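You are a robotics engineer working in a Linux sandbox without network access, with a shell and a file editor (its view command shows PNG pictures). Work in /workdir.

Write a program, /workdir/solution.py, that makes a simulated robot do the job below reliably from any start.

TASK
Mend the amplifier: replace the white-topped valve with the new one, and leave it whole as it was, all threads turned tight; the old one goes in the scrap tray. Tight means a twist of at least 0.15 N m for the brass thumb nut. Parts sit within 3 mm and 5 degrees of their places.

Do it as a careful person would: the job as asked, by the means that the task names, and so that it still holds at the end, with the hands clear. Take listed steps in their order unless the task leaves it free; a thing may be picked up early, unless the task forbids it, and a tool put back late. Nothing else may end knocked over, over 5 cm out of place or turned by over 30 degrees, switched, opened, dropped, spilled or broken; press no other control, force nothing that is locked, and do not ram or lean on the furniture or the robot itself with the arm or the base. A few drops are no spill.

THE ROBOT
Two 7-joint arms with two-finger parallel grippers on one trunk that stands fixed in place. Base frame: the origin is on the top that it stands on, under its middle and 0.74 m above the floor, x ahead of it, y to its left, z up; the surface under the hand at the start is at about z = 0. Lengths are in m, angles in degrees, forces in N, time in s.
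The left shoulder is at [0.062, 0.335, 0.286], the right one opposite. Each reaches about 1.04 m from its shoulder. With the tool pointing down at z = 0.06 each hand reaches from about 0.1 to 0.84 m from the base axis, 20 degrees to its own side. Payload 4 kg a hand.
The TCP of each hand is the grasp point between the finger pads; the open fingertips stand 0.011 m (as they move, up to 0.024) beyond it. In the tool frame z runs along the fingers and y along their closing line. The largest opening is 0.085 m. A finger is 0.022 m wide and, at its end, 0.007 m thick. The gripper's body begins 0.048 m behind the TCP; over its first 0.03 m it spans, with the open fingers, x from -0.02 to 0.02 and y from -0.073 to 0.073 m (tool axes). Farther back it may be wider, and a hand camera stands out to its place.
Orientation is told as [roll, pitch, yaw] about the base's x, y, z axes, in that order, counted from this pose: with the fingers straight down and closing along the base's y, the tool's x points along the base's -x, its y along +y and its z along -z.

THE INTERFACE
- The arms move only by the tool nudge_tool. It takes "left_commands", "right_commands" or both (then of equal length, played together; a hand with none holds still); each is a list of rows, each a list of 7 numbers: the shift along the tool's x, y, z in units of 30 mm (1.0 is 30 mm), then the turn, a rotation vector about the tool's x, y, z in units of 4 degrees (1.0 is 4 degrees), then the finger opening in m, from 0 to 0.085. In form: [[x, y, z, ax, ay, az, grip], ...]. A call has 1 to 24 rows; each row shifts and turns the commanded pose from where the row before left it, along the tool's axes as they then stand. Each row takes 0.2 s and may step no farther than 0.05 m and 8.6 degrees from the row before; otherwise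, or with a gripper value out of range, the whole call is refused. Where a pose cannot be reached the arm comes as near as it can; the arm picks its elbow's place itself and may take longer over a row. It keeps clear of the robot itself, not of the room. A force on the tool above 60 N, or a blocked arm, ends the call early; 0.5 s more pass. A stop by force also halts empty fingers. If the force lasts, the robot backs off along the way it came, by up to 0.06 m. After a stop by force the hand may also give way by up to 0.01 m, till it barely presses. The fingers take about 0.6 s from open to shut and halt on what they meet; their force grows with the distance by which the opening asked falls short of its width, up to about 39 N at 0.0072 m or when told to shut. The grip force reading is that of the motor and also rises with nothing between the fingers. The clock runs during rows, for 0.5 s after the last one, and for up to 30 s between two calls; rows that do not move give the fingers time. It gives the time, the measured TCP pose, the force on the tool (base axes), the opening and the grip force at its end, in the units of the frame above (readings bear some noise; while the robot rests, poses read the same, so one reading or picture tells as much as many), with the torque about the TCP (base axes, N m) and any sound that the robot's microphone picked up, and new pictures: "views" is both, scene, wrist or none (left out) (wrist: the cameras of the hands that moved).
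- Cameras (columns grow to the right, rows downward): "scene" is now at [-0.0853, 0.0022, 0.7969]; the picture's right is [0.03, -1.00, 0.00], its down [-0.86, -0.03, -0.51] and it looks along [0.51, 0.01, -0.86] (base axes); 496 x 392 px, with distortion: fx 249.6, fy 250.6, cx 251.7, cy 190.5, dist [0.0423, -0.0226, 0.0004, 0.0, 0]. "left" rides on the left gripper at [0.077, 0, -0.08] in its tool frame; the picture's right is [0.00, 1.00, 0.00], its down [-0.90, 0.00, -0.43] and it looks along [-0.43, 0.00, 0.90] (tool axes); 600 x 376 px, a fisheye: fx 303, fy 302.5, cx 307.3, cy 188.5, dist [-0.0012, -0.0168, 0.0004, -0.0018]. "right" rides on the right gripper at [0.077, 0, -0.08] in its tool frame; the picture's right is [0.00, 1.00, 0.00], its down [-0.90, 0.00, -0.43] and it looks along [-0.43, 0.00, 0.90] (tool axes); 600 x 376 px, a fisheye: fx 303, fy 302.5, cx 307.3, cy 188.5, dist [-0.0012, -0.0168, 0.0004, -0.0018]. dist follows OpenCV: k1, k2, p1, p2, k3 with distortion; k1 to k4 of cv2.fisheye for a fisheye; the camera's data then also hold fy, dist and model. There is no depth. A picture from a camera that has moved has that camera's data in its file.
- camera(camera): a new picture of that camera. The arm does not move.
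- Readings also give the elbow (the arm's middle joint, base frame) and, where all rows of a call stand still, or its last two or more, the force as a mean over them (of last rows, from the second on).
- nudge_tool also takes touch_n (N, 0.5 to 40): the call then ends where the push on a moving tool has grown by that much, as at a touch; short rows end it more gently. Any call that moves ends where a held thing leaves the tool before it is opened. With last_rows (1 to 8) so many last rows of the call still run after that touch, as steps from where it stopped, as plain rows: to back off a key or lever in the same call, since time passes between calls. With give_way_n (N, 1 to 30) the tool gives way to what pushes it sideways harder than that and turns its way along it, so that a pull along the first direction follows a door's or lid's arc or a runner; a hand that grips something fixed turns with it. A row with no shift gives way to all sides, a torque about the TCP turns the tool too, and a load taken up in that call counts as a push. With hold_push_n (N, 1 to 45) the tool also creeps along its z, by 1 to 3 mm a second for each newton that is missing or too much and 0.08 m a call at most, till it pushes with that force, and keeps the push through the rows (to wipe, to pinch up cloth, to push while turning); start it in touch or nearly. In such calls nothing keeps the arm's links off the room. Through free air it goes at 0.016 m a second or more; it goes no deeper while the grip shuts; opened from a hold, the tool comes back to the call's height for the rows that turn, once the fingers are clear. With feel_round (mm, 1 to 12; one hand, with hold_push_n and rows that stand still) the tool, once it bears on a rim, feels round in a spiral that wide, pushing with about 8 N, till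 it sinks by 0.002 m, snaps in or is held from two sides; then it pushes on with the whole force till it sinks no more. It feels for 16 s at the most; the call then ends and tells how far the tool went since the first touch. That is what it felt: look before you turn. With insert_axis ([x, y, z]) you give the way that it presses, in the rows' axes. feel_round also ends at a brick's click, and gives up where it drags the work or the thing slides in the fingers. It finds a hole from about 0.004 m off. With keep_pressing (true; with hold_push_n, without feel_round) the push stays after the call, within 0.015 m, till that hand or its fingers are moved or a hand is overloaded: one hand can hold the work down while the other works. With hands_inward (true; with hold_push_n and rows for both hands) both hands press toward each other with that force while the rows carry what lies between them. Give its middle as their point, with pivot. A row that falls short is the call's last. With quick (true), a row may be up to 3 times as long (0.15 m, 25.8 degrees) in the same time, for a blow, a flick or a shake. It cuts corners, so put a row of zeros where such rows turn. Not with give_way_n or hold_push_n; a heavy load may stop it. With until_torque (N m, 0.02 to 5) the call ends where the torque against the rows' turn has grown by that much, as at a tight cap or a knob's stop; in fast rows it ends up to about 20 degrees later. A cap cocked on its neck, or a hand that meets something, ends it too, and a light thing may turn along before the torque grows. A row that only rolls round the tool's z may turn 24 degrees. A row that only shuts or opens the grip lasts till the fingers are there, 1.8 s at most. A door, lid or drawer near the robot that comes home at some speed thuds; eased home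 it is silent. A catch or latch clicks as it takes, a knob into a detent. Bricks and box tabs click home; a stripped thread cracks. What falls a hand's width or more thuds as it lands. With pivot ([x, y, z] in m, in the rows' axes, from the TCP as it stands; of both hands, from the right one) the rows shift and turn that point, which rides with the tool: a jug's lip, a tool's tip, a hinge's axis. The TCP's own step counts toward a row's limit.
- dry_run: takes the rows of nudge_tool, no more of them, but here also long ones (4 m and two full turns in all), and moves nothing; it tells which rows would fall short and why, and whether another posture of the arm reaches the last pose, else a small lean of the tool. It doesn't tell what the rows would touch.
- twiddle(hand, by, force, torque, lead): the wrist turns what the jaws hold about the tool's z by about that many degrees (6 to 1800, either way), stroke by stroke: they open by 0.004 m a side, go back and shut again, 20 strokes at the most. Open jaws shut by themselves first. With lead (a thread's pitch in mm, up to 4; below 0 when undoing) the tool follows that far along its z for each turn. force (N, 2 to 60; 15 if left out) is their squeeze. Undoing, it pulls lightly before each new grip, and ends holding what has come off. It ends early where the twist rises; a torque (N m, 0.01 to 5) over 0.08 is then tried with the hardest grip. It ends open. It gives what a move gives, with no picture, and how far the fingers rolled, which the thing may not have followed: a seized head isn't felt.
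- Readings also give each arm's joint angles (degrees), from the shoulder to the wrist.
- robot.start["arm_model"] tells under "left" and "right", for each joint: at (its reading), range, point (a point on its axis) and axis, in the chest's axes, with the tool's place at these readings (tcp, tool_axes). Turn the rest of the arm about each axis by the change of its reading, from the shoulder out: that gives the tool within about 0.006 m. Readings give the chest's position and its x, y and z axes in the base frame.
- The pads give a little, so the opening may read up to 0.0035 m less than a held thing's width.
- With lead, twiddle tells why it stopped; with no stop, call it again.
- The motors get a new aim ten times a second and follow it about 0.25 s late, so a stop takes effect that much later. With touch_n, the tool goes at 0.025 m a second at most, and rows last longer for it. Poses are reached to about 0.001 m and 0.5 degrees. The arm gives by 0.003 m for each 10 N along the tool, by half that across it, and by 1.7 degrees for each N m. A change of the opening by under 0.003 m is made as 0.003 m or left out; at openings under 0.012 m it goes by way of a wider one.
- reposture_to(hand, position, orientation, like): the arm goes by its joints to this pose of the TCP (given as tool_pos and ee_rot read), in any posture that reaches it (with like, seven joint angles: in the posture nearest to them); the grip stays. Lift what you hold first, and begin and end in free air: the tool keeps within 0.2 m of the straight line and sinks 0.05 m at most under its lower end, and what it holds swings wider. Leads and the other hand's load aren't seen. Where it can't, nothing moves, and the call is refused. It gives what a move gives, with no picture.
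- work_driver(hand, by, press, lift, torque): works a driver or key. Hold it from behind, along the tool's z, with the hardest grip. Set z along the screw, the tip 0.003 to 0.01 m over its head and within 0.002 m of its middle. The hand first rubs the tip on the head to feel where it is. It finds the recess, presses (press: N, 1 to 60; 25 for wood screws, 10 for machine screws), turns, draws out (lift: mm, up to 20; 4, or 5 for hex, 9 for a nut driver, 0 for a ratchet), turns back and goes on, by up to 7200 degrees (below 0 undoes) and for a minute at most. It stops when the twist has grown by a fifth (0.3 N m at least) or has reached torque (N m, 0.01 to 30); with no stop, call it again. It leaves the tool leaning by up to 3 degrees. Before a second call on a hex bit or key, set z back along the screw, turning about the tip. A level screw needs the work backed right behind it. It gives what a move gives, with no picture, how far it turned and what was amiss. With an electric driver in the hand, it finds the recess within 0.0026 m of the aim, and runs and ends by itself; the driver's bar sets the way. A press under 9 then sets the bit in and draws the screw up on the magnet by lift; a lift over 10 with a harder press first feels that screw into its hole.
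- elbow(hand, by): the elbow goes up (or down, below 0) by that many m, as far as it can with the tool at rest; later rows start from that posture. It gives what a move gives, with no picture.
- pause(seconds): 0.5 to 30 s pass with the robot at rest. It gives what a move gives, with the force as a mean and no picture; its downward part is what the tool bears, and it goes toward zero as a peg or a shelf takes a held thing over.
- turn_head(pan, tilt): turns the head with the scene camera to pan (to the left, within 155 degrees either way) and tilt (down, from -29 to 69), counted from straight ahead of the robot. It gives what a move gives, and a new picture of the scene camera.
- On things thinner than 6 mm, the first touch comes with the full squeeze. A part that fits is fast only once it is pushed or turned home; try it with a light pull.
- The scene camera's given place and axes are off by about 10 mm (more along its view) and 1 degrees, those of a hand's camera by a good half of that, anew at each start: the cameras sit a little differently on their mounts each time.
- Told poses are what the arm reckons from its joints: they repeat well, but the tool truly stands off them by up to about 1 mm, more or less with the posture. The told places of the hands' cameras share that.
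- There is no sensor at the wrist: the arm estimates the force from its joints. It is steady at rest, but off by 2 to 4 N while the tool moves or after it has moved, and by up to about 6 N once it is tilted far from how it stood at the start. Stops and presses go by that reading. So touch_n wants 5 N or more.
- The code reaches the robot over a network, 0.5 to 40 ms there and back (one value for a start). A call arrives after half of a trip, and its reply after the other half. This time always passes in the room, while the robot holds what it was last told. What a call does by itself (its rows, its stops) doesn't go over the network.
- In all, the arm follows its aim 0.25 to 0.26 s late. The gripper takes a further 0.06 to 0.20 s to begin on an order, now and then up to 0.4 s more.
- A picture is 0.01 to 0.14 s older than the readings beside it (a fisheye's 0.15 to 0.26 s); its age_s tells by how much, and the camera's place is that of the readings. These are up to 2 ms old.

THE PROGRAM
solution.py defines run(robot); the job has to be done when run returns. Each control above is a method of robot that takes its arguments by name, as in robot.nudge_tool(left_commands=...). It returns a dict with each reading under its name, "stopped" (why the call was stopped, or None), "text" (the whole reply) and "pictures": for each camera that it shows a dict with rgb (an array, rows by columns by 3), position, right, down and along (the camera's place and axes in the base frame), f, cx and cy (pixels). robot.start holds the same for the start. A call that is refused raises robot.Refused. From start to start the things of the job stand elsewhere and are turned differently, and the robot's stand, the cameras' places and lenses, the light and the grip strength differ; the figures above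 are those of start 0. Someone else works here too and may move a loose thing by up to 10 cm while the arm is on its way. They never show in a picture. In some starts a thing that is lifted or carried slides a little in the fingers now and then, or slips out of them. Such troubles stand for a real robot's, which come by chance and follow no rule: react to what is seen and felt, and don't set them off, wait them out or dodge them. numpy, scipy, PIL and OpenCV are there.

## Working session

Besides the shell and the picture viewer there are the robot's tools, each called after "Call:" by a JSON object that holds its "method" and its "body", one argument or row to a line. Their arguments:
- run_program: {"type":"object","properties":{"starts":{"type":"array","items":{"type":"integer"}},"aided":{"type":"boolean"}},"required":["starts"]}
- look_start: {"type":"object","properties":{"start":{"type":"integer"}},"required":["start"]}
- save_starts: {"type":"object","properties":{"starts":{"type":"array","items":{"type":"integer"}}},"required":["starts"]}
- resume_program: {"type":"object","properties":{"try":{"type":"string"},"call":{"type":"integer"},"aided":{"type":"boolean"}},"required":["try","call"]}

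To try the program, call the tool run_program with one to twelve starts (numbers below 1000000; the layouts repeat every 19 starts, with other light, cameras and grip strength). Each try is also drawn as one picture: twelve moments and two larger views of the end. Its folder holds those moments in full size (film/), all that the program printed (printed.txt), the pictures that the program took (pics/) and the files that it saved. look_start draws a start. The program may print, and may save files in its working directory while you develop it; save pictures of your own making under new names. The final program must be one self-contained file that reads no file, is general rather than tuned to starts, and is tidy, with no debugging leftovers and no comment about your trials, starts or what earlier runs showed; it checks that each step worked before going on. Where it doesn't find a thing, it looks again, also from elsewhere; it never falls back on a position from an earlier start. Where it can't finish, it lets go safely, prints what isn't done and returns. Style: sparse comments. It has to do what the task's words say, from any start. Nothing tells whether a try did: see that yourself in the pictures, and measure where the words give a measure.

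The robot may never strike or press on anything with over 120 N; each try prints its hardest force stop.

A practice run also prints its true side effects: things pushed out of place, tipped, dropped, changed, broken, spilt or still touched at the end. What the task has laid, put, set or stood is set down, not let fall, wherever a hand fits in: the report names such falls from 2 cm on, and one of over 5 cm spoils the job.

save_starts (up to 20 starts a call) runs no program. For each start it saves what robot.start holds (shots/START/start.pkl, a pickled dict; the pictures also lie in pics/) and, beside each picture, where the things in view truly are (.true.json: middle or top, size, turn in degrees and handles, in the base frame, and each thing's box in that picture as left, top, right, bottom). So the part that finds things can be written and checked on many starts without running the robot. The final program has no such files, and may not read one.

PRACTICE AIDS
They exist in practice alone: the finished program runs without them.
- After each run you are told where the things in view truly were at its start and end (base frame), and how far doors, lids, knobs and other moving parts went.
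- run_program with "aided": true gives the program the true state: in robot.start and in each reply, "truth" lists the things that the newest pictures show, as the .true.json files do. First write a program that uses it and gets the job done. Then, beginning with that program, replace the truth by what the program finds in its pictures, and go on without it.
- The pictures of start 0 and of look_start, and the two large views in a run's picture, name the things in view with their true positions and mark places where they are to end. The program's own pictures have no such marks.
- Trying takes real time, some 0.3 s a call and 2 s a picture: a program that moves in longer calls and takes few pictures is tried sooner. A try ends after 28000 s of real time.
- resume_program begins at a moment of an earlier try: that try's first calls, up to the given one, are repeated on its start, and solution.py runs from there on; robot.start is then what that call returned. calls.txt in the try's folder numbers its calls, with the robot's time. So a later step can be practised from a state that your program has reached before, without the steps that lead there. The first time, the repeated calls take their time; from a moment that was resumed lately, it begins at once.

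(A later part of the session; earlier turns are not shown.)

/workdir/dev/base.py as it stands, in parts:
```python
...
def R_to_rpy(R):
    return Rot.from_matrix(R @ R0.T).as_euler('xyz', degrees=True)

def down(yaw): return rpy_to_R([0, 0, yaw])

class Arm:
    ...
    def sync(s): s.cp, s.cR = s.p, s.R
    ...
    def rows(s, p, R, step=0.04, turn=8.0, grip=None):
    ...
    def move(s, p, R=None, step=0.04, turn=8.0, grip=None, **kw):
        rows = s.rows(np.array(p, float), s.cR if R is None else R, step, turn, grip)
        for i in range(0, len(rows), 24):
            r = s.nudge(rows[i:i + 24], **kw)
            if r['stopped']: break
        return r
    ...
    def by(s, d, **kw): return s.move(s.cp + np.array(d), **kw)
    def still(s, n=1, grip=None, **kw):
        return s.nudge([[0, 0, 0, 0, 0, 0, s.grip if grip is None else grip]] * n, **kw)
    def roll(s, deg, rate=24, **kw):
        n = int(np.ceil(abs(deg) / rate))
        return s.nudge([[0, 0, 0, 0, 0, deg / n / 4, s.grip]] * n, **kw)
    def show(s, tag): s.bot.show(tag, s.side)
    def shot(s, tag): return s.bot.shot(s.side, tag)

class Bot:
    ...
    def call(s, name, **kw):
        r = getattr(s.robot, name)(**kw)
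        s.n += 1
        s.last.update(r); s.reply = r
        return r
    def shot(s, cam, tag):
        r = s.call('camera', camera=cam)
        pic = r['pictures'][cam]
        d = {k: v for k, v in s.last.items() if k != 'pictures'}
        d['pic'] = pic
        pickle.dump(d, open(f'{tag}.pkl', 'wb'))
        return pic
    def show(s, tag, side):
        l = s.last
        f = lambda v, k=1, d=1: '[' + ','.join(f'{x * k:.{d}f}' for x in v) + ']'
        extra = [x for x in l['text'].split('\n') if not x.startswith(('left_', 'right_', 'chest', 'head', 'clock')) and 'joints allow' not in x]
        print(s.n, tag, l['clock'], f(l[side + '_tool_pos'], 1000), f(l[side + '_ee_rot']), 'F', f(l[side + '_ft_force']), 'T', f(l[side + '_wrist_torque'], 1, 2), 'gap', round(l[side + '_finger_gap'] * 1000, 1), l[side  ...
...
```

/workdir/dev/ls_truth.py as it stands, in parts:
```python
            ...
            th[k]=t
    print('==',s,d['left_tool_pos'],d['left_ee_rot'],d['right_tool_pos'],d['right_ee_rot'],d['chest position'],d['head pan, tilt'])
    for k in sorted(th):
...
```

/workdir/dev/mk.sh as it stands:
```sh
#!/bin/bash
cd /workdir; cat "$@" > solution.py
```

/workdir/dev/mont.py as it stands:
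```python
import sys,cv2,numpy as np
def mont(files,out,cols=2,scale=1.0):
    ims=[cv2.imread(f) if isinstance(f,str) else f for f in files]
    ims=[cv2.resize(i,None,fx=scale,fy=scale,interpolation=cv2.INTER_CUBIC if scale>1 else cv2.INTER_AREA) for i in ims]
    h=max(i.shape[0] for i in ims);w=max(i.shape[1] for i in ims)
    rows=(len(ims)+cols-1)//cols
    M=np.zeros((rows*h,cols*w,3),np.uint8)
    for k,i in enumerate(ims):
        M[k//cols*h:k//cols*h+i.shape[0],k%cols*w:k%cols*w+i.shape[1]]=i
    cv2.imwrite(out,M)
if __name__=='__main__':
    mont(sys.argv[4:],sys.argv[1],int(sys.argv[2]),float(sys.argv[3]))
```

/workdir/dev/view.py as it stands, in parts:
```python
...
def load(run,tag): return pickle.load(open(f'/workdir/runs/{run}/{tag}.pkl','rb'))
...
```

Call:
{"method": "run_program", "body": {
  "starts": [1,3,4,8,9,13],
  "aided": true
}}

```text
start 1: the program ran to its end; ended at 53 s after 40 calls; force stops 0; side effects: none; picture: runs/012_start1/film.png
truly, at the start (base frame, m): black valve cage middle [0.321, 0.09, 0.105], turned -90.0 degrees; valve middle [0.321, 0.124, 0.097], turned -90.0 degrees; valve middle [0.269, -0.175, 0.025], turned 51.0 degrees; brass thumb nut middle [0.321, 0.09, 0.152], turned -90.0 degrees; white-topped valve middle [0.321, 0.056, 0.097], turned -90.0 degrees; scrap tray top [0.285, 0.295, 0.013], turned -90.0 degrees; valve amplifier middle [0.349, 0.09, 0.084], turned -90.0 degrees; scrap tray middle [0.285, 0.295, 0.021], turned -90.0 degrees; amplifier leaflet middle [0.607, 0.081, 0.133], turned -92.0 degrees
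truly, at the end (base frame, m): black valve cage middle [0.321, 0.09, 0.105], turned -90.0 degrees; valve middle [0.321, 0.124, 0.097], turned -90.0 degrees; valve middle [0.269, -0.175, 0.025], turned 51.0 degrees; brass thumb nut middle [0.321, 0.09, 0.152], turned -90.0 degrees; white-topped valve middle [0.321, 0.056, 0.097], turned -90.0 degrees; scrap tray top [0.285, 0.295, 0.013], turned -90.0 degrees; valve amplifier middle [0.349, 0.09, 0.084], turned -90.0 degrees; blue parts board middle [0.345, 0.09, 0.013], turned -90.0 degrees; amplifier leaflet middle [0.607, 0.081, 0.133], turned -92.0 degrees
4 right0 6.4 [321.5,90.0,220.2] [0.0,0.0,0.0] F [-1.4,-0.5,1.5] T [0.15,-0.20,0.19] gap 85.3 0.0 q7 120.6 taken
      q [55.9, 29.4, -3.2, 83.7, 1.7, 67.0, 120.6] [0.18, -0.162, 0.6532]
7 right1 10.0 [321.5,90.2,280.4] [0.0,0.2,-89.7] F [-0.6,0.4,1.2] T [-0.07,-0.09,0.08] gap 85.3 0.0 q7 38.7 taken
      q [68.0, 26.7, 16.3, 77.2, -7.6, 77.0, 38.7] [0.1369, -0.1552, 0.661]
10 right2 13.5 [321.5,90.0,220.5] [-0.2,-0.1,-179.8] F [-0.5,-0.3,3.6] T [0.01,-0.08,0.03] gap 85.3 0.1 q7 -40.2 taken
      q [80.8, 32.0, 37.6, 85.0, -20.4, 69.8, -40.2] [0.1029, -0.107, 0.6401]
13 right3 17.0 [321.0,89.9,280.8] [-0.2,-0.1,90.0] F [-0.5,-0.4,2.4] T [0.16,-0.18,0.01] gap 85.3 0.1 q7 -121.8 taken
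      q [92.5, 35.6, 62.3, 78.3, -31.1, 84.1, -121.8] [0.0581, -0.081, 0.625]
15 park 24.2 [320.3,-469.9,480.6] [0.1,0.0,-90.0] F [-1.2,-0.3,1.4] T [0.01,-0.14,-0.06] gap 85.3 0.0 q7 88.5 the right upper arm leant on something, up to 23 N
18 left0 27.7 [320.4,90.4,219.2] [0.0,0.0,0.2] F [-0.2,1.1,-1.2] T [-0.12,0.00,-0.05] gap 85.3 0.0 q7 143.3 taken
      q [60.0, 12.2, 21.2, 110.8, -5.2, 57.9, 143.3] [0.1109, 0.2541, 0.697]
21 left1 31.2 [321.0,90.2,280.0] [-0.2,0.1,90.0] F [0.2,2.0,1.3] T [-0.31,0.10,-0.12] gap 85.3 0.0 q7 53.7 taken
      q [71.2, 8.4, 33.4, 103.8, -4.9, 69.0, 53.7] [0.087, 0.27, 0.7019]
24 left2 34.7 [320.8,90.1,219.6] [0.1,0.0,-179.9] F [0.3,0.4,-0.1] T [-0.03,0.04,-0.03] gap 85.3 0.0 q7 -27.5 taken
      q [81.2, 14.9, 48.1, 111.4, -12.9, 59.1, -27.5] [0.085, 0.22, 0.6909]
27 left3 38.1 [321.3,90.2,279.6] [-0.2,-0.1,-90.2] F [-1.1,1.5,-0.5] T [-0.17,-0.03,-0.08] gap 85.3 0.0 q7 -112.6 taken
      q [99.5, 15.4, 72.3, 104.2, -15.7, 71.8, -112.6] [0.0499, 0.212, 0.6899]
31 v0 43.6 [268.6,-145.0,200.4] [10.0,-0.2,179.9] F [-0.4,0.2,-1.9] T [-0.11,-0.14,-0.01] gap 85.3 0.1 q7 -40.8 taken
      q [87.7, 30.7, 37.5, 92.4, -28.8, 57.2, -40.8] [0.075, 0.112, 0.646]
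34 v1 45.5 [268.8,-154.7,109.8] [9.9,-0.2,179.9] F [-0.5,0.9,-1.4] T [-0.14,-0.06,-0.07] gap 85.3 0.0 q7 -34.4 taken
      q [84.8, 38.8, 32.8, 97.2, -36.2, 45.7, -34.4] [0.0899, 0.0663, 0.612]
37 v2 49.2 [268.9,-154.7,110.1] [-0.2,10.0,89.8] F [-0.7,-1.6,0.2] T [0.21,-0.04,-0.19] gap 85.3 0.0 q7 38.1 taken
      q [69.9, 35.9, 8.9, 96.8, -15.1, 39.6, 38.1] [0.15, 0.0999, 0.6259]
40 v3 52.9 [268.8,-154.4,110.0] [-9.8,0.0,0.0] F [-0.6,0.3,-1.1] T [-0.16,0.02,0.00] gap 85.3 0.1 q7 108.0 taken
      q [54.0, 37.3, -15.6, 95.8, 8.5, 39.3, 108.0] [0.2141, 0.128, 0.6221]

start 3: the program ran to its end; ended at 52 s after 44 calls; force stops 0; side effects: none; picture: runs/012_start3/film.png
truly, at the start (base frame, m): black valve cage middle [0.221, -0.01, 0.105], turned -90.0 degrees; valve middle [0.221, 0.024, 0.097], turned -90.0 degrees; valve middle [0.182, -0.313, 0.019], turned -12.0 degrees; brass thumb nut middle [0.221, -0.01, 0.152], turned -90.0 degrees; white-topped valve middle [0.221, -0.044, 0.097], turned -90.0 degrees; scrap tray top [0.185, 0.195, 0.013], turned -90.0 degrees; amplifier leaflet middle [0.498, -0.012, 0.133], turned -91.0 degrees; valve amplifier middle [0.249, -0.01, 0.084], turned -90.0 degrees; blue parts board middle [0.245, -0.01, 0.013], turned -90.0 degrees; scrap tray middle [0.185, 0.195, 0.021], turned -90.0 degrees
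truly, at the end (base frame, m): black valve cage middle [0.221, -0.01, 0.105], turned -90.0 degrees; valve middle [0.221, 0.024, 0.097], turned -90.0 degrees; valve middle [0.182, -0.313, 0.019], turned -12.0 degrees; brass thumb nut middle [0.221, -0.01, 0.152], turned -90.0 degrees; white-topped valve middle [0.221, -0.044, 0.097], turned -90.0 degrees; scrap tray top [0.185, 0.195, 0.013], turned -90.0 degrees; valve amplifier middle [0.249, -0.01, 0.084], turned -90.0 degrees; blue parts board middle [0.245, -0.01, 0.013], turned -90.0 degrees; amplifier leaflet middle [0.498, -0.012, 0.133], turned -91.0 degrees
T [-0.01,0.05,-0.10] gap 85.2 0.0 q7 39.6 taken
      q [109.1, 11.5, 55.7, 103.5, -10.2, 70.2, 39.6] [0.0389, -0.2431, 0.6971]
10 right2 12.7 [220.7,-9.7,219.3] [0.0,-0.2,-179.9] F [-0.4,0.3,1.3] T [-0.03,-0.05,0.25] gap 85.2 0.1 q7 -31.1 taken
      q [118.1, 25.2, 76.1, 111.1, -27.2, 65.2, -31.1] [-0.0179, -0.162, 0.664]
13 right3 16.1 [221.3,-9.8,280.3] [-0.1,0.1,90.1] F [-0.8,0.4,-0.2] T [-0.05,-0.25,0.12] gap 85.2 0.1 q7 -103.2 taken
      q [123.4, 41.4, 104.9, 103.7, -39.6, 89.2, -103.2] [-0.084, -0.0859, 0.5969]
15 park 22.3 [292.1,-331.0,425.9] [0.1,0.8,-107.6] F [-1.2,1.0,-0.9] T [-0.11,-0.12,0.12] gap 85.2 0.0 q7 5.2 the right upper arm leant on something, up to 37 N | stops so far: 1 | stopped in row 10 (right hand): the arm was blocked (upper arm on something outside); the commanded pose is now the measured one
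   resync [-2.2  1.4  1.6] 0.3
19 left0 28.6 [220.5,-10.7,219.6] [-0.1,0.1,0.1] F [-0.5,0.1,1.2] T [-0.01,-0.09,0.08] gap 85.2 0.0 q7 91.9 taken
      q [23.7, 24.3, -56.0, 105.1, 22.5, 62.6, 91.9] [0.2169, 0.27, 0.6711]
22 left1 32.0 [220.5,-11.0,280.2] [0.0,0.3,89.8] F [-0.5,-0.3,0.2] T [0.04,-0.10,-0.29] gap 85.2 0.0 q7 16.1 taken
      q [35.3, 14.3, -36.7, 98.3, 9.0, 70.1, 16.1] [0.146, 0.277, 0.6939]
25 left2 35.4 [220.2,-10.3,219.6] [0.3,0.2,180.0] F [0.3,-0.5,1.2] T [0.14,-0.12,0.08] gap 85.2 0.2 q7 -71.0 taken
      q [49.5, 15.8, -19.0, 106.2, 6.0, 58.6, -71.0] [0.138, 0.2482, 0.691]
28 left3 38.8 [220.4,-10.6,280.1] [0.1,-0.2,-90.0] F [-0.3,-0.8,-0.2] T [0.10,-0.16,-0.13] gap 85.2 0.1 q7 -155.7 taken
      q [60.6, 11.2, -4.9, 99.2, 1.0, 69.5, -155.7] [0.1051, 0.262, 0.699]
   resync [-0.6 -1.8 -0. ] 0.1
33 v0 44.6 [182.0,-282.5,200.5] [10.0,0.0,-179.9] F [-0.9,-0.9,-0.3] T [0.08,-0.28,0.02] gap 85.2 0.0 q7 -87.1 taken
      q [67.3, 42.4, -20.6, 67.5, 13.9, 62.5, -87.1] [0.1739, 0.072, 0.5978]
36 v1 46.6 [181.3,-292.4,110.5] [10.0,0.0,-179.9] F [-1.8,-0.1,0.2] T [-0.05,-0.29,0.11] gap 85.2 0.0 q7 -88.3 taken
      q [68.6, 48.9, -18.3, 72.1, 15.3, 51.4, -88.3] [0.1809, 0.038, 0.564]
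   resync [-0.5  1.1 -0. ] 41.9
40 v2 49.9 [181.2,-291.9,110.1] [7.0,7.6,132.5] F [-0.7,-1.4,1.2] T [0.20,-0.19,-0.02] gap 85.2 0.0 q7 -47.1 taken
      q [63.4, 50.7, -29.0, 72.4, 25.8, 52.7, -47.1] [0.2101, 0.043, 0.5551]
   resync [-0.8  1.1  0. ] 132.0
44 v3 52.0 [181.2,-291.9,110.1] [7.0,7.6,132.5] F [-0.7,-1.2,1.3] T [0.18,-0.18,-0.02] gap 85.2 0.0 q7 -47.1 taken
      q [63.4, 50.7, -29.0, 72.4, 25.8, 52.7, -47.1] [0.2101, 0.043, 0.5551]

start 4: the program ran to its end; ended at 56 s after 44 calls; force stops 0; side effects: none; picture: runs/012_start4/film.png
truly, at the start (base frame, m): black valve cage middle [0.321, -0.01, 0.105], turned -90.0 degrees; valve middle [0.321, 0.024, 0.097], turned -90.0 degrees; valve middle [0.152, -0.24, 0.015], turned 26.0 degrees; brass thumb nut middle [0.321, -0.01, 0.152], turned -90.0 degrees; white-topped valve middle [0.321, -0.044, 0.097], turned -90.0 degrees; scrap tray top [0.285, 0.195, 0.013], turned -90.0 degrees; valve amplifier middle [0.349, -0.01, 0.084], turned -90.0 degrees; scrap tray middle [0.285, 0.195, 0.021], turned -90.0 degrees; blue parts board middle [0.345, -0.01, 0.013], turned -90.0 degrees; amplifier leaflet middle [0.611, -0.092, 0.133], turned -90.0 degrees
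truly, at the end (base frame, m): black valve cage middle [0.321, -0.01, 0.105], turned -90.0 degrees; valve middle [0.321, 0.024, 0.097], turned -90.0 degrees; valve middle [0.152, -0.24, 0.015], turned 26.0 degrees; brass thumb nut middle [0.321, -0.01, 0.152], turned -90.0 degrees; white-topped valve middle [0.321, -0.044, 0.097], turned -90.0 degrees; scrap tray top [0.285, 0.195, 0.013], turned -90.0 degrees; blue parts board middle [0.345, -0.01, 0.013], turned -90.0 degrees; valve amplifier middle [0.349, -0.01, 0.084], turned -90.0 degrees; scrap tray middle [0.285, 0.195, 0.021], turned -90.0 degrees
[-2.8,-1.3,1.8] T [-0.01,-0.51,-0.19] gap 85.3 0.0 q7 116.8 taken
      q [28.3, 22.3, -30.8, 99.3, 12.7, 61.8, 116.8] [0.201, -0.2611, 0.676]
7 right1 8.6 [320.8,-10.2,280.7] [0.1,0.2,-90.1] F [-0.9,-0.4,0.0] T [-0.11,-0.05,-0.19] gap 85.3 0.2 q7 35.1 taken
      q [40.0, 16.5, -14.0, 92.6, 4.1, 71.2, 35.1] [0.1539, -0.259, 0.6899]
10 right2 12.1 [321.0,-9.8,220.0] [-0.2,-0.1,-179.9] F [-2.7,-1.9,0.8] T [0.18,-0.42,-0.21] gap 85.3 0.0 q7 -48.6 taken
      q [53.8, 19.1, 4.5, 100.2, -1.9, 60.7, -48.6] [0.146, -0.2221, 0.683]
13 right3 15.6 [320.8,-10.0,280.6] [-0.1,0.0,90.3] F [-2.5,0.7,-0.1] T [-0.25,-0.33,-0.11] gap 85.3 0.1 q7 -134.3 taken
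      q [66.3, 16.0, 20.6, 93.4, -5.8, 71.6, -134.3] [0.1128, -0.2239, 0.6898]
15 park 22.3 [319.6,-470.6,479.6] [0.2,0.4,-90.0] F [-2.5,0.0,-0.8] T [-0.05,-0.28,-0.02] gap 85.3 0.1 q7 115.7 
18 left0 27.7 [320.3,-10.4,220.4] [-0.1,-0.1,0.1] F [1.4,0.1,0.6] T [0.06,0.14,-0.09] gap 85.3 0.2 q7 112.7 taken
      q [28.5, 24.9, -34.2, 96.4, 15.4, 63.3, 112.7] [0.2161, 0.253, 0.6689]
   resync [-0.7 -0.5  1.3] 0.2
22 left1 31.9 [321.1,-9.7,278.9] [0.0,-0.3,89.9] F [0.2,-1.2,-0.5] T [0.14,-0.13,-0.24] gap 85.3 0.2 q7 32.4 taken
      q [40.8, 19.1, -16.0, 89.4, 5.7, 72.5, 32.4] [0.167, 0.2448, 0.6843]
   resync [-0.1  0.7 -1.9] 0.4
26 left2 36.0 [321.7,-10.4,220.5] [-0.3,-0.1,-179.7] F [-0.8,1.0,-0.2] T [-0.17,-0.21,-0.06] gap 85.3 0.1 q7 -52.1 taken
      q [53.5, 21.3, 1.6, 96.6, -0.5, 62.3, -52.1] [0.1559, 0.2097, 0.6781]
   resync [ 0.2 -0.3  1.5] 0.4
30 left3 40.3 [321.7,-10.3,279.5] [0.0,-0.2,-90.2] F [0.3,0.1,-0.6] T [-0.04,-0.06,-0.11] gap 85.3 0.1 q7 -135.1 taken
      q [67.6, 18.1, 21.1, 90.7, -6.9, 72.2, -135.1] [0.116, 0.209, 0.685]
34 v0 45.8 [151.4,-209.9,200.4] [10.2,-0.1,-179.9] F [0.0,0.1,0.2] T [0.01,-0.02,-0.14] gap 85.3 0.1 q7 -79.2 taken
      q [77.5, 30.7, -2.5, 86.4, -0.8, 53.0, -79.2] [0.112, 0.1219, 0.648]
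37 v1 47.7 [151.5,-219.7,110.6] [10.2,-0.1,-179.9] F [-0.2,-0.5,0.7] T [0.08,-0.09,-0.16] gap 85.3 0.1 q7 -79.1 taken
      q [77.9, 38.5, -2.3, 91.1, -0.7, 40.4, -79.1] [0.1203, 0.0751, 0.615]
   resync [-0.8 -0.8  1.1] 0.4
41 v2 52.0 [152.3,-219.7,109.7] [0.1,10.2,90.2] F [-0.8,-0.2,0.1] T [0.08,-0.26,-0.16] gap 85.3 0.1 q7 -7.9 taken
      q [63.8, 41.5, -25.5, 90.5, 22.7, 42.6, -7.9] [0.1881, 0.084, 0.603]
44 v3 55.7 [152.3,-219.5,109.5] [-10.0,-0.1,0.2] F [0.5,-1.0,0.3] T [0.03,0.05,-0.19] gap 85.3 0.1 q7 66.3 taken
      q [52.8, 48.1, -46.9, 90.0, 43.9, 50.2, 66.3] [0.253, 0.0878, 0.57]

start 8: the program ran to its end; ended at 54 s after 40 calls; force stops 0; side effects: none; picture: runs/012_start8/film.png
truly, at the start (base frame, m): black valve cage middle [0.271, 0.04, 0.105], turned -90.0 degrees; valve middle [0.271, 0.074, 0.097], turned -90.0 degrees; valve middle [0.155, -0.219, 0.021], turned 139.0 degrees; brass thumb nut middle [0.271, 0.04, 0.152], turned -90.0 degrees; white-topped valve middle [0.271, 0.006, 0.097], turned -90.0 degrees; scrap tray top [0.235, 0.245, 0.013], turned -90.0 degrees; valve amplifier middle [0.299, 0.04, 0.084], turned -90.0 degrees; amplifier leaflet middle [0.552, 0.061, 0.133], turned -92.0 degrees; blue parts board middle [0.295, 0.04, 0.013], turned -90.0 degrees; scrap tray middle [0.235, 0.245, 0.021], turned -90.0 degrees
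truly, at the end (base frame, m): black valve cage middle [0.271, 0.04, 0.105], turned -90.0 degrees; valve middle [0.271, 0.074, 0.097], turned -90.0 degrees; valve middle [0.155, -0.219, 0.021], turned 139.0 degrees; brass thumb nut middle [0.271, 0.04, 0.152], turned -90.0 degrees; white-topped valve middle [0.271, 0.006, 0.097], turned -90.0 degrees; scrap tray top [0.235, 0.245, 0.013], turned -90.0 degrees; blue parts board middle [0.295, 0.04, 0.013], turned -90.0 degrees; valve amplifier middle [0.299, 0.04, 0.084], turned -90.0 degrees
4 right0 4.9 [271.3,39.8,219.7] [0.0,0.0,-0.1] F [1.3,0.1,-1.4] T [0.19,0.17,0.05] gap 85.1 0.1 q7 110.2 taken
      q [43.5, 22.8, -23.1, 97.0, 9.9, 62.3, 110.2] [0.1801, -0.2239, 0.675]
7 right1 8.3 [271.4,39.8,280.7] [0.0,0.1,-89.8] F [-0.2,1.5,-0.7] T [-0.28,0.11,-0.17] gap 85.1 0.1 q7 28.8 taken
      q [56.8, 17.6, -4.3, 90.4, 1.3, 71.9, 28.8] [0.134, -0.2271, 0.6869]
10 right2 11.8 [270.4,40.1,220.1] [-0.1,-0.1,-179.8] F [1.0,-0.2,0.9] T [0.06,0.10,0.12] gap 85.1 0.1 q7 -55.4 taken
      q [68.3, 20.7, 11.2, 98.0, -4.6, 61.7, -55.4] [0.1208, -0.1929, 0.6788]
13 right3 15.2 [271.2,39.8,280.3] [-0.1,0.0,90.0] F [0.0,1.2,-0.7] T [-0.22,0.06,-0.05] gap 85.1 0.1 q7 -140.3 taken
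      q [82.5, 18.6, 30.7, 91.3, -9.7, 72.8, -140.3] [0.084, -0.1949, 0.684]
15 park 22.1 [320.5,-470.0,480.1] [0.0,0.2,-89.7] F [0.1,1.4,-0.2] T [-0.21,0.10,0.01] gap 85.1 0.0 q7 104.4 
18 left0 27.3 [271.2,40.2,219.5] [-0.2,0.1,0.0] F [-0.3,-1.3,-0.1] T [0.12,0.11,0.03] gap 85.1 0.0 q7 122.3 taken
      q [41.5, 13.4, -14.6, 109.2, 3.7, 57.8, 122.3] [0.1349, 0.2712, 0.6959]
21 left1 30.7 [270.4,40.2,279.6] [0.1,0.2,89.8] F [0.2,-1.0,-2.8] T [0.20,0.18,-0.03] gap 85.1 0.0 q7 35.8 taken
      q [49.7, 8.9, -4.6, 102.1, 0.6, 68.9, 35.8] [0.1061, 0.284, 0.702]
24 left2 34.2 [271.0,39.8,219.5] [0.2,-0.3,179.9] F [-1.8,-0.5,1.2] T [0.11,-0.16,0.13] gap 85.1 0.1 q7 -50.7 taken
      q [60.5, 12.6, 8.4, 109.7, -2.5, 57.9, -50.7] [0.1101, 0.2519, 0.696]
27 left3 37.8 [270.4,40.1,280.1] [0.1,0.0,-90.1] F [-2.0,-0.5,-1.8] T [0.17,-0.19,-0.01] gap 85.1 0.1 q7 -140.3 taken
      q [69.6, 8.7, 18.4, 102.6, -2.9, 69.2, -140.3] [0.088, 0.271, 0.7018]
31 v0 43.7 [154.5,-188.6,200.0] [9.8,0.1,-179.9] F [0.1,0.1,0.7] T [0.01,0.02,-0.10] gap 85.1 0.1 q7 -76.6 taken
      q [79.2, 28.3, 1.1, 90.5, -3.1, 51.7, -76.6] [0.1031, 0.135, 0.656]
34 v1 45.5 [154.7,-198.9,110.1] [10.1,0.0,-179.9] F [-0.9,-1.7,0.4] T [0.26,-0.10,0.04] gap 85.1 0.1 q7 -74.8 taken
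      q [79.8, 36.3, 1.9, 95.5, -4.9, 38.4, -74.8] [0.1099, 0.086, 0.6252]
37 v2 49.2 [154.9,-198.8,110.4] [-0.2,9.9,89.8] F [-0.2,-1.5,-0.8] T [0.23,0.06,0.08] gap 85.1 0.0 q7 -4.6 taken
      q [64.8, 38.8, -22.0, 94.6, 19.1, 40.3, -4.6] [0.1771, 0.096, 0.6151]
40 v3 53.6 [154.0,-198.6,110.4] [-10.2,0.0,0.0] F [-0.8,-1.5,0.2] T [0.20,-0.01,-0.10] gap 85.1 0.0 q7 67.5 taken
      q [52.0, 44.9, -44.6, 94.5, 41.3, 46.6, 67.5] [0.2459, 0.1031, 0.5868]

start 9: the program ran to its end; ended at 54 s after 41 calls; force stops 0; side effects: none; picture: runs/012_start9/film.png
truly, at the start (base frame, m): black valve cage middle [0.221, -0.01, 0.105], turned -90.0 degrees; valve middle [0.221, 0.024, 0.097], turned -90.0 degrees; valve middle [0.26, -0.344, 0.015], turned 156.0 degrees; brass thumb nut middle [0.221, -0.01, 0.152], turned -90.0 degrees; white-topped valve middle [0.221, -0.044, 0.097], turned -90.0 degrees; scrap tray top [0.185, 0.195, 0.013], turned -90.0 degrees; valve amplifier middle [0.249, -0.01, 0.084], turned -90.0 degrees; amplifier leaflet middle [0.509, -0.086, 0.133], turned -90.0 degrees; scrap tray middle [0.185, 0.195, 0.021], turned -90.0 degrees; blue parts board middle [0.245, -0.01, 0.013], turned -90.0 degrees
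truly, at the end (base frame, m): black valve cage middle [0.221, -0.01, 0.105], turned -90.0 degrees; valve middle [0.221, 0.024, 0.097], turned -90.0 degrees; valve middle [0.26, -0.344, 0.015], turned 156.0 degrees; brass thumb nut middle [0.221, -0.01, 0.152], turned -90.0 degrees; white-topped valve middle [0.221, -0.044, 0.097], turned -90.0 degrees; scrap tray top [0.185, 0.195, 0.013], turned -90.0 degrees; valve amplifier middle [0.249, -0.01, 0.084], turned -90.0 degrees; blue parts board middle [0.245, -0.01, 0.013], turned -90.0 degrees; amplifier leaflet middle [0.509, -0.086, 0.133], turned -90.0 degrees
4 right0 5.3 [221.8,-9.9,220.1] [-0.1,0.0,0.0] F [-0.9,1.5,0.8] T [-0.27,-0.16,-0.05] gap 85.1 0.1 q7 111.6 taken
      q [48.1, 13.7, -18.1, 108.9, 5.0, 58.2, 111.6] [0.1302, -0.2609, 0.6949]
7 right1 8.7 [221.3,-10.3,280.9] [0.0,0.1,-90.2] F [0.5,0.3,0.5] T [-0.12,0.07,-0.16] gap 85.1 0.0 q7 25.3 taken
      q [56.3, 9.0, -7.8, 101.9, 1.3, 69.2, 25.3] [0.1, -0.2788, 0.7018]
10 right2 12.1 [221.3,-9.9,220.0] [0.1,-0.3,-179.8] F [0.0,0.3,1.6] T [-0.05,-0.03,-0.23] gap 85.1 0.1 q7 -60.9 taken
      q [67.4, 12.6, 5.5, 109.4, -1.6, 58.2, -60.9] [0.101, -0.247, 0.6961]
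13 right3 15.6 [221.2,-10.0,280.7] [-0.1,-0.2,90.0] F [-0.3,1.3,0.2] T [-0.22,-0.07,-0.07] gap 85.1 0.1 q7 -150.3 taken
      q [76.2, 8.5, 15.2, 102.6, -2.4, 69.0, -150.3] [0.0809, -0.27, 0.7017]
15 park 22.3 [320.7,-470.0,479.5] [0.0,0.4,-89.8] F [-0.6,1.3,-0.3] T [-0.29,-0.04,-0.16] gap 85.1 0.1 q7 92.6 
18 left0 27.9 [220.9,-10.2,221.2] [-0.2,0.1,0.1] F [-0.7,0.2,-0.1] T [-0.18,-0.03,-0.05] gap 85.1 0.1 q7 98.4 taken
      q [30.1, 20.5, -45.2, 105.3, 16.4, 60.8, 98.4] [0.1879, 0.2639, 0.6811]
21 left1 31.3 [220.8,-9.4,280.9] [0.0,0.1,90.0] F [-1.5,-1.0,-2.6] T [0.11,-0.11,0.11] gap 85.1 0.0 q7 18.6 taken
      q [41.6, 13.0, -28.2, 98.5, 6.5, 70.0, 18.6] [0.133, 0.2739, 0.6971]
24 left2 34.8 [220.3,-9.9,220.3] [0.0,0.0,-180.0] F [0.0,0.5,0.2] T [-0.32,0.06,-0.03] gap 85.1 0.2 q7 -68.8 taken
      q [54.3, 15.4, -12.9, 106.1, 4.0, 58.9, -68.8] [0.1291, 0.244, 0.692]
27 left3 38.3 [220.6,-9.8,280.8] [0.1,0.0,-90.3] F [-0.3,1.7,-1.8] T [-0.29,0.00,-0.16] gap 85.1 0.1 q7 -154.1 taken
      q [64.8, 11.0, 0.3, 99.1, 0.0, 69.8, -154.1] [0.0988, 0.259, 0.6989]
   resync [-0.7 -0.9  1.3] 0.5
32 v0 44.3 [260.1,-313.1,199.8] [10.5,-0.1,-179.7] F [-0.5,-0.1,-1.6] T [-0.01,0.19,-0.15] gap 85.1 0.1 q7 -76.3 taken
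      q [65.4, 48.9, -14.0, 53.4, 8.0, 68.7, -76.3] [0.1969, 0.0451, 0.564]
35 v1 46.3 [260.1,-323.9,109.4] [10.5,-0.1,-179.7] F [-1.3,0.5,-1.4] T [-0.16,-0.10,0.15] gap 85.1 0.1 q7 -76.7 taken
      q [66.0, 54.7, -12.8, 58.2, 8.5, 57.9, -76.7] [0.2048, 0.0191, 0.5302]
38 v2 49.9 [260.4,-324.1,110.3] [-0.1,10.3,90.2] F [0.5,-0.9,-0.1] T [-0.04,0.26,-0.14] gap 85.1 0.1 q7 3.0 taken
      q [58.7, 57.9, -32.2, 57.4, 27.9, 61.1, 3.0] [0.2499, 0.0299, 0.5122]
41 v3 53.6 [260.3,-323.7,109.9] [-10.5,0.0,0.0] F [-1.4,-0.1,-1.7] T [0.01,0.00,-0.08] gap 85.1 0.1 q7 85.4 taken
      q [53.2, 62.5, -49.4, 57.4, 44.7, 65.8, 85.4] [0.2878, 0.0381, 0.485]

start 13: the program ran to its end; ended at 57 s after 43 calls; force stops 0; side effects: none; picture: runs/012_start13/film.png
truly, at the start (base frame, m): black valve cage middle [0.271, -0.11, 0.105], turned -90.0 degrees; valve middle [0.271, -0.076, 0.097], turned -90.0 degrees; valve middle [0.292, -0.354, 0.025], turned -151.0 degrees; brass thumb nut middle [0.271, -0.11, 0.152], turned -90.0 degrees; white-topped valve middle [0.271, -0.144, 0.097], turned -90.0 degrees; scrap tray top [0.235, 0.095, 0.013], turned -90.0 degrees; valve amplifier middle [0.299, -0.11, 0.084], turned -90.0 degrees; amplifier leaflet middle [0.546, -0.141, 0.133], turned -88.0 degrees
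truly, at the end (base frame, m): black valve cage middle [0.271, -0.11, 0.105], turned -90.0 degrees; valve middle [0.271, -0.076, 0.097], turned -90.0 degrees; valve middle [0.292, -0.354, 0.025], turned -151.0 degrees; brass thumb nut middle [0.271, -0.11, 0.152], turned -90.0 degrees; white-topped valve middle [0.271, -0.144, 0.097], turned -90.0 degrees; scrap tray top [0.235, 0.095, 0.013], turned -90.0 degrees; valve amplifier middle [0.299, -0.11, 0.084], turned -90.0 degrees; blue parts board middle [0.295, -0.11, 0.013], turned -90.0 degrees; amplifier leaflet middle [0.546, -0.141, 0.133], turned -88.0 degrees; scrap tray middle [0.235, 0.095, 0.021], turned -90.0 degrees
109.7,220.2] [0.0,0.0,0.0] F [0.3,-0.4,0.4] T [0.09,0.02,0.02] gap 85.1 0.1 q7 111.1 taken
      q [157.5, -18.0, 99.1, 119.4, 20.7, 59.4, 111.1] [0.1791, -0.366, 0.6879]
7 right1 9.8 [271.3,-109.6,280.5] [0.1,0.0,-90.1] F [1.3,1.7,-1.5] T [-0.18,0.20,-0.01] gap 85.1 0.0 q7 45.9 taken
      q [152.8, -0.6, 109.1, 111.6, 0.7, 68.1, 45.9] [0.0649, -0.3169, 0.707]
10 right2 13.3 [270.8,-109.5,220.3] [-0.1,-0.1,180.0] F [1.4,0.7,0.2] T [-0.04,0.09,0.00] gap 85.1 0.2 q7 -57.6 taken
      q [163.9, -11.0, 112.6, 119.3, 12.0, 56.9, -57.6] [0.1351, -0.337, 0.6999]
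13 right3 16.7 [270.9,-110.0,280.5] [-0.1,-0.1,90.1] F [0.9,1.1,-1.7] T [-0.16,0.08,-0.03] gap 85.1 0.0 q7 -133.1 taken
      q [150.3, -0.1, 107.1, 111.7, 0.0, 68.1, -133.1] [0.0621, -0.3152, 0.7071]
   resync [0.8 1.1 0.8] 0.1
16 park 25.4 [318.8,-471.0,479.3] [-0.1,-0.1,-90.1] F [0.0,3.2,0.3] T [-0.41,-0.07,0.02] gap 85.1 0.0 q7 123.9 
19 left0 31.3 [271.0,-110.8,219.4] [0.1,0.2,-0.1] F [-0.1,-0.2,-0.9] T [-0.01,0.04,0.11] gap 85.1 0.1 q7 107.8 taken
      q [53.0, 30.0, -17.8, 84.5, 9.4, 67.1, 107.8] [0.1898, 0.167, 0.6511]
22 left1 34.8 [270.9,-110.1,280.5] [0.0,0.1,90.0] F [1.6,-2.0,-0.4] T [0.06,0.32,0.01] gap 85.1 0.0 q7 26.7 taken
      q [65.8, 25.6, 2.4, 78.2, -1.1, 76.1, 26.7] [0.1398, 0.166, 0.6649]
25 left2 38.2 [271.0,-110.5,220.1] [0.1,-0.1,179.7] F [-0.8,-0.6,0.9] T [-0.13,-0.26,0.27] gap 85.1 0.0 q7 -53.8 taken
      q [78.3, 29.1, 22.2, 85.9, -11.7, 67.3, -53.8] [0.1079, 0.129, 0.652]
28 left3 41.6 [270.8,-110.1,280.5] [0.0,0.0,-90.1] F [-0.5,-0.9,0.2] T [0.09,-0.17,0.16] gap 85.1 0.0 q7 -136.3 taken
      q [91.4, 29.6, 45.1, 79.3, -20.9, 79.5, -136.3] [0.062, 0.1178, 0.649]
   resync [-0.3 -0.6  1.4] 0.5
33 v0 47.2 [291.6,-324.0,199.2] [10.3,0.3,-179.8] F [0.2,-0.2,-0.4] T [0.02,0.23,0.20] gap 85.1 0.0 q7 -61.2 taken
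      q [75.5, 52.0, 18.6, 46.7, -19.4, 73.9, -61.2] [0.1491, 0.0089, 0.5433]
36 v1 49.0 [291.8,-334.2,109.5] [10.3,0.3,-179.8] F [-0.1,1.4,0.6] T [-0.36,0.02,0.16] gap 85.1 0.1 q7 -59.0 taken
      q [76.4, 57.5, 19.0, 52.1, -22.0, 63.5, -59.0] [0.1489, -0.0148, 0.51]
   resync [ 0.4 -0.4 -1.4] 0.5
40 v2 53.4 [291.9,-334.5,111.0] [-0.2,9.9,89.8] F [0.4,-1.2,1.6] T [0.09,0.13,0.24] gap 85.1 0.0 q7 23.1 taken
      q [69.7, 57.4, 1.3, 50.5, -5.0, 62.9, 23.1] [0.188, -0.0002, 0.5131]
43 v3 57.0 [291.7,-334.4,110.8] [-10.2,-0.2,0.1] F [1.1,0.0,-0.9] T [-0.25,0.22,0.01] gap 85.1 0.1 q7 103.6 taken
      q [62.6, 58.6, -18.2, 50.7, 13.9, 62.8, 103.6] [0.2302, 0.0151, 0.5069]
```

```bash
cd /workdir; python3 - <<'E'
import json
for s in list(range(19,38))+[1003]:
    th={}
    for c in ['scene','left','right']:
        for t in json.load(open(f'shots/{s}/pics/000_{c}.true.json'))['things']:
            if 'centre' in t: th[(t['name'],t['tilt']>30)]=t
    print(s,s%19,[(th[k]['centre'],th[k]['yaw'],th[k]['tilt']) for k in [('brass thumb nut',False),('valve',True),('white-topped valve',False)] if k in th])
E
```

```text
19 0 [([0.321, -0.01, 0.152], -90.0, 0), ([0.323, -0.225, 0.025], 68.0, 92), ([0.321, -0.044, 0.097], -90.0, 0)]
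20 1 [([0.321, 0.09, 0.152], -90.0, 0), ([0.269, -0.175, 0.025], 51.0, 92), ([0.321, 0.056, 0.097], -90.0, 0)]
21 2 [([0.271, 0.04, 0.152], -90.0, 0), ([0.218, -0.234, 0.024], -22.0, 90), ([0.271, 0.006, 0.097], -90.0, 0)]
22 3 [([0.221, -0.01, 0.152], -90.0, 0), ([0.182, -0.313, 0.019], -12.0, 82), ([0.221, -0.044, 0.097], -90.0, 0)]
23 4 [([0.321, -0.01, 0.152], -90.0, 0), ([0.151, -0.24, 0.015], 26.0, 92), ([0.321, -0.044, 0.097], -90.0, 0)]
24 5 [([0.321, -0.01, 0.152], -90.0, 0), ([0.185, -0.227, 0.015], -24.0, 94), ([0.321, -0.044, 0.097], -90.0, 0)]
25 6 [([0.221, -0.01, 0.152], -90.0, 0), ([0.278, -0.212, 0.025], -137.0, 92), ([0.221, -0.044, 0.097], -90.0, 0)]
26 7 [([0.271, 0.04, 0.152], -90.0, 0), ([0.177, -0.204, 0.025], -57.0, 92), ([0.271, 0.006, 0.097], -90.0, 0)]
27 8 [([0.271, 0.04, 0.152], -90.0, 0), ([0.155, -0.219, 0.021], 139.0, 78), ([0.271, 0.006, 0.097], -90.0, 0)]
28 9 [([0.221, -0.01, 0.152], -90.0, 0), ([0.26, -0.344, 0.015], 156.0, 94), ([0.221, -0.044, 0.097], -90.0, 0)]
29 10 [([0.271, 0.04, 0.152], -90.0, 0), ([0.173, -0.228, 0.024], 177.0, 95), ([0.271, 0.006, 0.097], -90.0, 0)]
30 11 [([0.271, -0.06, 0.152], -90.0, 0), ([0.276, -0.254, 0.025], 117.0, 92), ([0.271, -0.094, 0.097], -90.0, 0)]
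31 12 [([0.221, -0.01, 0.152], -90.0, 0), ([0.232, -0.226, 0.025], -133.0, 92), ([0.221, -0.044, 0.097], -90.0, 0)]
32 13 [([0.271, -0.11, 0.152], -90.0, 0), ([0.292, -0.354, 0.025], -152.0, 92), ([0.271, -0.144, 0.097], -90.0, 0)]
33 14 [([0.271, 0.04, 0.152], -90.0, 0), ([0.304, -0.22, 0.025], 3.0, 92), ([0.271, 0.006, 0.097], -90.0, 0)]
34 15 [([0.271, 0.04, 0.152], -90.0, 0), ([0.305, -0.219, 0.025], 87.0, 92), ([0.271, 0.006, 0.097], -90.0, 0)]
35 16 [([0.271, 0.04, 0.152], -90.0, 0), ([0.253, -0.228, 0.024], 56.0, 92), ([0.271, 0.006, 0.097], -90.0, 0)]
36 17 [([0.321, -0.01, 0.152], -90.0, 0), ([0.186, -0.245, 0.015], 157.0, 94), ([0.321, -0.044, 0.097], -90.0, 0)]
37 18 [([0.221, -0.01, 0.152], -90.0, 0), ([0.248, -0.22, 0.025], 68.0, 92), ([0.221, -0.044, 0.097], -90.0, 0)]
1003 15 [([0.271, 0.04, 0.152], -90.0, 0), ([0.305, -0.219, 0.025], 87.0, 92), ([0.271, 0.006, 0.097], -90.0, 0)]
```

```bash
cd /workdir; ls runs/012_start3/film; python3 - <<'E'
import pickle,numpy as np
for s in (1,3):
    d=pickle.load(open(f'runs/012_start{s}/left0.pkl','rb')); print(d['right_joint angles'],d['right_elbow'],d['right_tool_pos'])
import cv2,glob
f=sorted(glob.glob('runs/012_start3/film/*'))
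print(cv2.imread(f[0]).shape)
E
python3 dev/mont.py v/a.png 2 0.8 runs/012_start3/film/0[56]*
```

```text
00_0s.png
01_5s.png
02_12s.png
03_12s.png
04_20s.png
05_26s.png
06_32s.png
07_38s.png
08_43s.png
09_43s.png
10_49s.png
11_52s.png
[74.6, -22.7, 66.4, 77.3, 22.4, 110.7, 88.5] [0.0269, -0.4831, 0.6761] [0.3206, -0.4697, 0.4804]
[114.6, -44.6, 41.0, 95.5, 31.3, 116.6, 5.3] [0.188, -0.5929, 0.5882] [0.2919, -0.3312, 0.4261]
(400, 640, 3)
```

View /workdir/v/a.png

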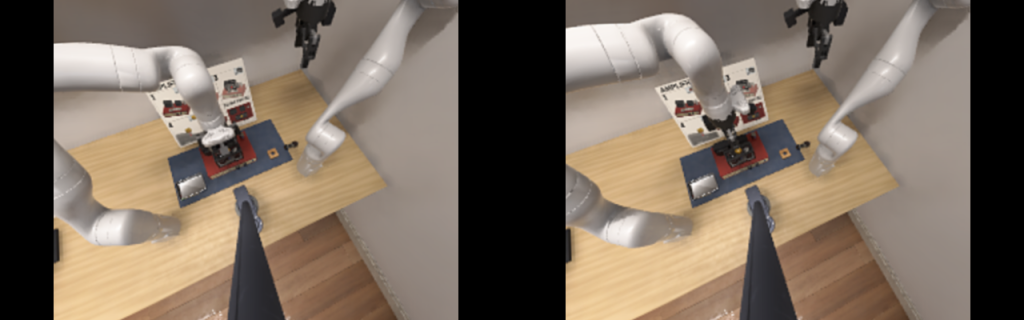

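```bash
cd /workdir; cat > dev/kin.py <<'E'

def rot(axis, deg):
    return Rot.from_rotvec(np.asarray(axis, float) * np.radians(deg)).as_matrix()

def wrap(deg):
    return (deg + 180.0) % 360.0 - 180.0

class Chain:
    def __init__(self, model, origin, axes):
        axes = np.array(axes).T
        self.at = np.array(model['at'])
        self.limit = np.array(model['range'])
        self.point = np.array(model['point']) @ axes.T + origin
        self.axis = np.array(model['axis']) @ axes.T
        self.axis /= np.linalg.norm(self.axis, axis=1)[:, None]
        self.tcp = axes @ model['tcp'] + origin
        self.tool = axes @ np.array(model['tool_axes']).T
        self.shoulder = self.point[1]

    def forward(self, q):
        R, t, points, axes = np.eye(3), np.zeros(3), [], []
        turns = Rot.from_rotvec(self.axis * np.radians(q - self.at)[:, None]).as_matrix()
        for p, a, T in zip(self.point, self.axis, turns):
            points.append(R @ p + t)
            axes.append(R @ a)
            R, t = R @ T, t + R @ (p - T @ p)
        return R @ self.tcp + t, R @ self.tool, np.array(points), np.array(axes)

    def solve(self, p, R):
        """Elbow-up postures that reach the pose."""
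        w = p - 0.3095 * R[:, 2] - self.shoulder
        d = np.linalg.norm(w)
        if not 0.25 < d < 0.728:
            return []
        upper, fore = 0.4208, 0.3143
        q1 = -np.degrees(np.arctan2(w[1], w[0])) * -self.axis[0, 2]
        q2 = np.degrees(np.arccos(w[2] / d) - np.arccos((upper**2 + d * d - fore**2) / (2 * upper * d)))
        q4 = 180 - np.degrees(np.arccos((upper**2 + fore**2 - d * d) / (2 * upper * fore)))
        _, R0_, _, ax = self.forward(np.array([q1, q2, 0, q4, 0, 0, 0.0]))
        B = np.column_stack([ax[4], ax[5], np.cross(ax[4], ax[5])])
        a, b, c = Rot.from_matrix(B.T @ R @ R0_.T @ B).as_euler('XYX', degrees=True)
        s = np.sign(ax[4] @ ax[6])
        found = []
        for q5, q6, q7 in ((a, b, s * c), (a + 180, -b, s * c + 180)):
            q = np.array([q1, q2, 0, q4, wrap(q5), q6, wrap(q7)])
            for _ in range(4):
                t, T, pts, ax = self.forward(q)
                J = np.vstack([np.cross(ax, t - pts).T, ax.T * 0.3])
                e = np.r_[p - t, Rot.from_matrix(R @ T.T).as_rotvec() * 0.3]
                J[:, 2] = 0
                q = q + np.degrees(J.T @ np.linalg.solve(J @ J.T + 1e-5 * np.eye(6), e))
            q = wrap(q)
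            if np.linalg.norm(e) < 0.003 and np.all(q > self.limit[:, 0] + 3) and np.all(q < self.limit[:, 1] - 3):
                found.append(q)
        return sorted(found, key=lambda q: abs(q[4]))
E
cat > dev/e11.py <<'E'
import sys, time
def run(robot):
    sys.stdout = open('log.txt', 'w', buffering=1)
    b = Bot(robot); st = robot.start
    for a in (b.L, b.Rt): a.chain = Chain(st['arm_model'][a.side], np.array(st['chest position']), st['chest axes'])
    def Q(a): return np.array(b.last[a.side + '_joint angles'])
    def rep(a, p, R, tag, k=0):
        p = np.array(p, float)
        qs = a.chain.solve(p, R)
        print('IK', [np.round(q).tolist() for q in qs])
        try:
            b.call('reposture_to', hand=a.side, position=p.tolist(), orientation=R_to_rpy(R).tolist(), like=qs[k].tolist())
        except robot.Refused as e:
            print('REFUSED', e); return
        a.sync(); a.show(tag); print('     q', Q(a), 'err', np.round((a.p - p) * 1000, 1))
    def hor(d): 
        d = np.array(d, float); x = np.array([0, 0, -1.0]); return np.column_stack([x, np.cross(d, x), d])
    a = b.Rt
    S = np.array([0.221, -0.01, 0])
    rep(b.L, [0.3, 0.40, 0.42], down(180), 'lpark')
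    rep(a, S + [0, 0, 0.22], down(-120), 'over')
    a.still(1); a.show('still')
    a.by([0, 0, 0.01]); a.show('up10')
    for rate in (24, 16, 12, 8):
        rep(a, S + [0, 0, 0.22], down(20), 'start')
        a.roll(280, rate=rate); a.show(f'rate{rate}'); print('     q', Q(a))
        a.roll(-280, rate=rate); a.show(f'rate{rate}'); print('     q', Q(a))
    b.call('elbow', hand='right', by=0.2); a.show('elbow'); print('     q', Q(a))
    q = np.array([0, -15, 0, 85, 0, 40, 0.0]); p, R, _, _ = a.chain.forward(q)
    print(p)
    rep(a, p, R, 'rpark')
    L = b.L
    rep(L, [0.182, -0.313, 0.12], down(180), 'lv')
    L.still(1, grip=0.045)
    for yaw in (90, 135, 180, 225, 270):
        for tilt in (0, 15, 30):
            R = rot([0, 1, 0], tilt) @ down(yaw)
            r = robot.dry_run(left_commands=L.rows(np.array([0.182, -0.313, 0.03]), R, step=0.05, turn=8.5))
            print(yaw, tilt, {k: v for k, v in r.items()})
    rep(L, [0.2, -0.2, 0.25], down(180), 'lup')
    rep(L, [0.33, -0.03, 0.28], hor([0, -1, 0]), 'lhor')
    rep(a, [0.33, -0.043, 0.42], down(-90), 'rtop')
    a.still(1, grip=0.05)
    a.move([0.33, -0.043, 0.322]); a.show('rdown')
    L.shot('l'); a.shot('r')
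    for yaw in (-45, 0, -135, -180, -225, -270):
        a.move(a.cp, down(yaw)); a.show(f'yaw{yaw}')
    b.shot('scene', 's')
E
dev/mk.sh dev/base.py dev/kin.py dev/e11.py; python3 - <<'E'
import pickle,time
exec(open('dev/base.py').read()+open('dev/kin.py').read())
st=pickle.load(open('shots/3/start.pkl','rb'))
for s in ('left','right'):
    c=Chain(st['arm_model'][s],np.array(st['chest position']),st['chest axes'])
    t=time.time();print(st[s+'_joint angles'],np.round(c.solve(np.array(st[s+'_tool_pos']),down(0)),1),time.time()-t)
    print(np.round(c.forward(c.at)[1],2))
E
```

```text
[2.1, 20.0, -35.8, 83.7, 11.8, 80.1, 141.7] [[ 27.1  16.4   0.   84.6  -0.   79.  152.9]] 0.00251007080078125
[[-1. -0.  0.]
 [-0.  1.  0.]
 [-0.  0. -1.]]
[84.0, -8.7, 50.2, 100.7, 6.7, 85.0, 145.3] [[ 25.7  -4.    0.   99.5   0.   84.5 154.3]] 0.0015249252319335938
[[-1. -0. -0.]
 [-0.  1. -0.]
 [ 0. -0. -1.]]
```

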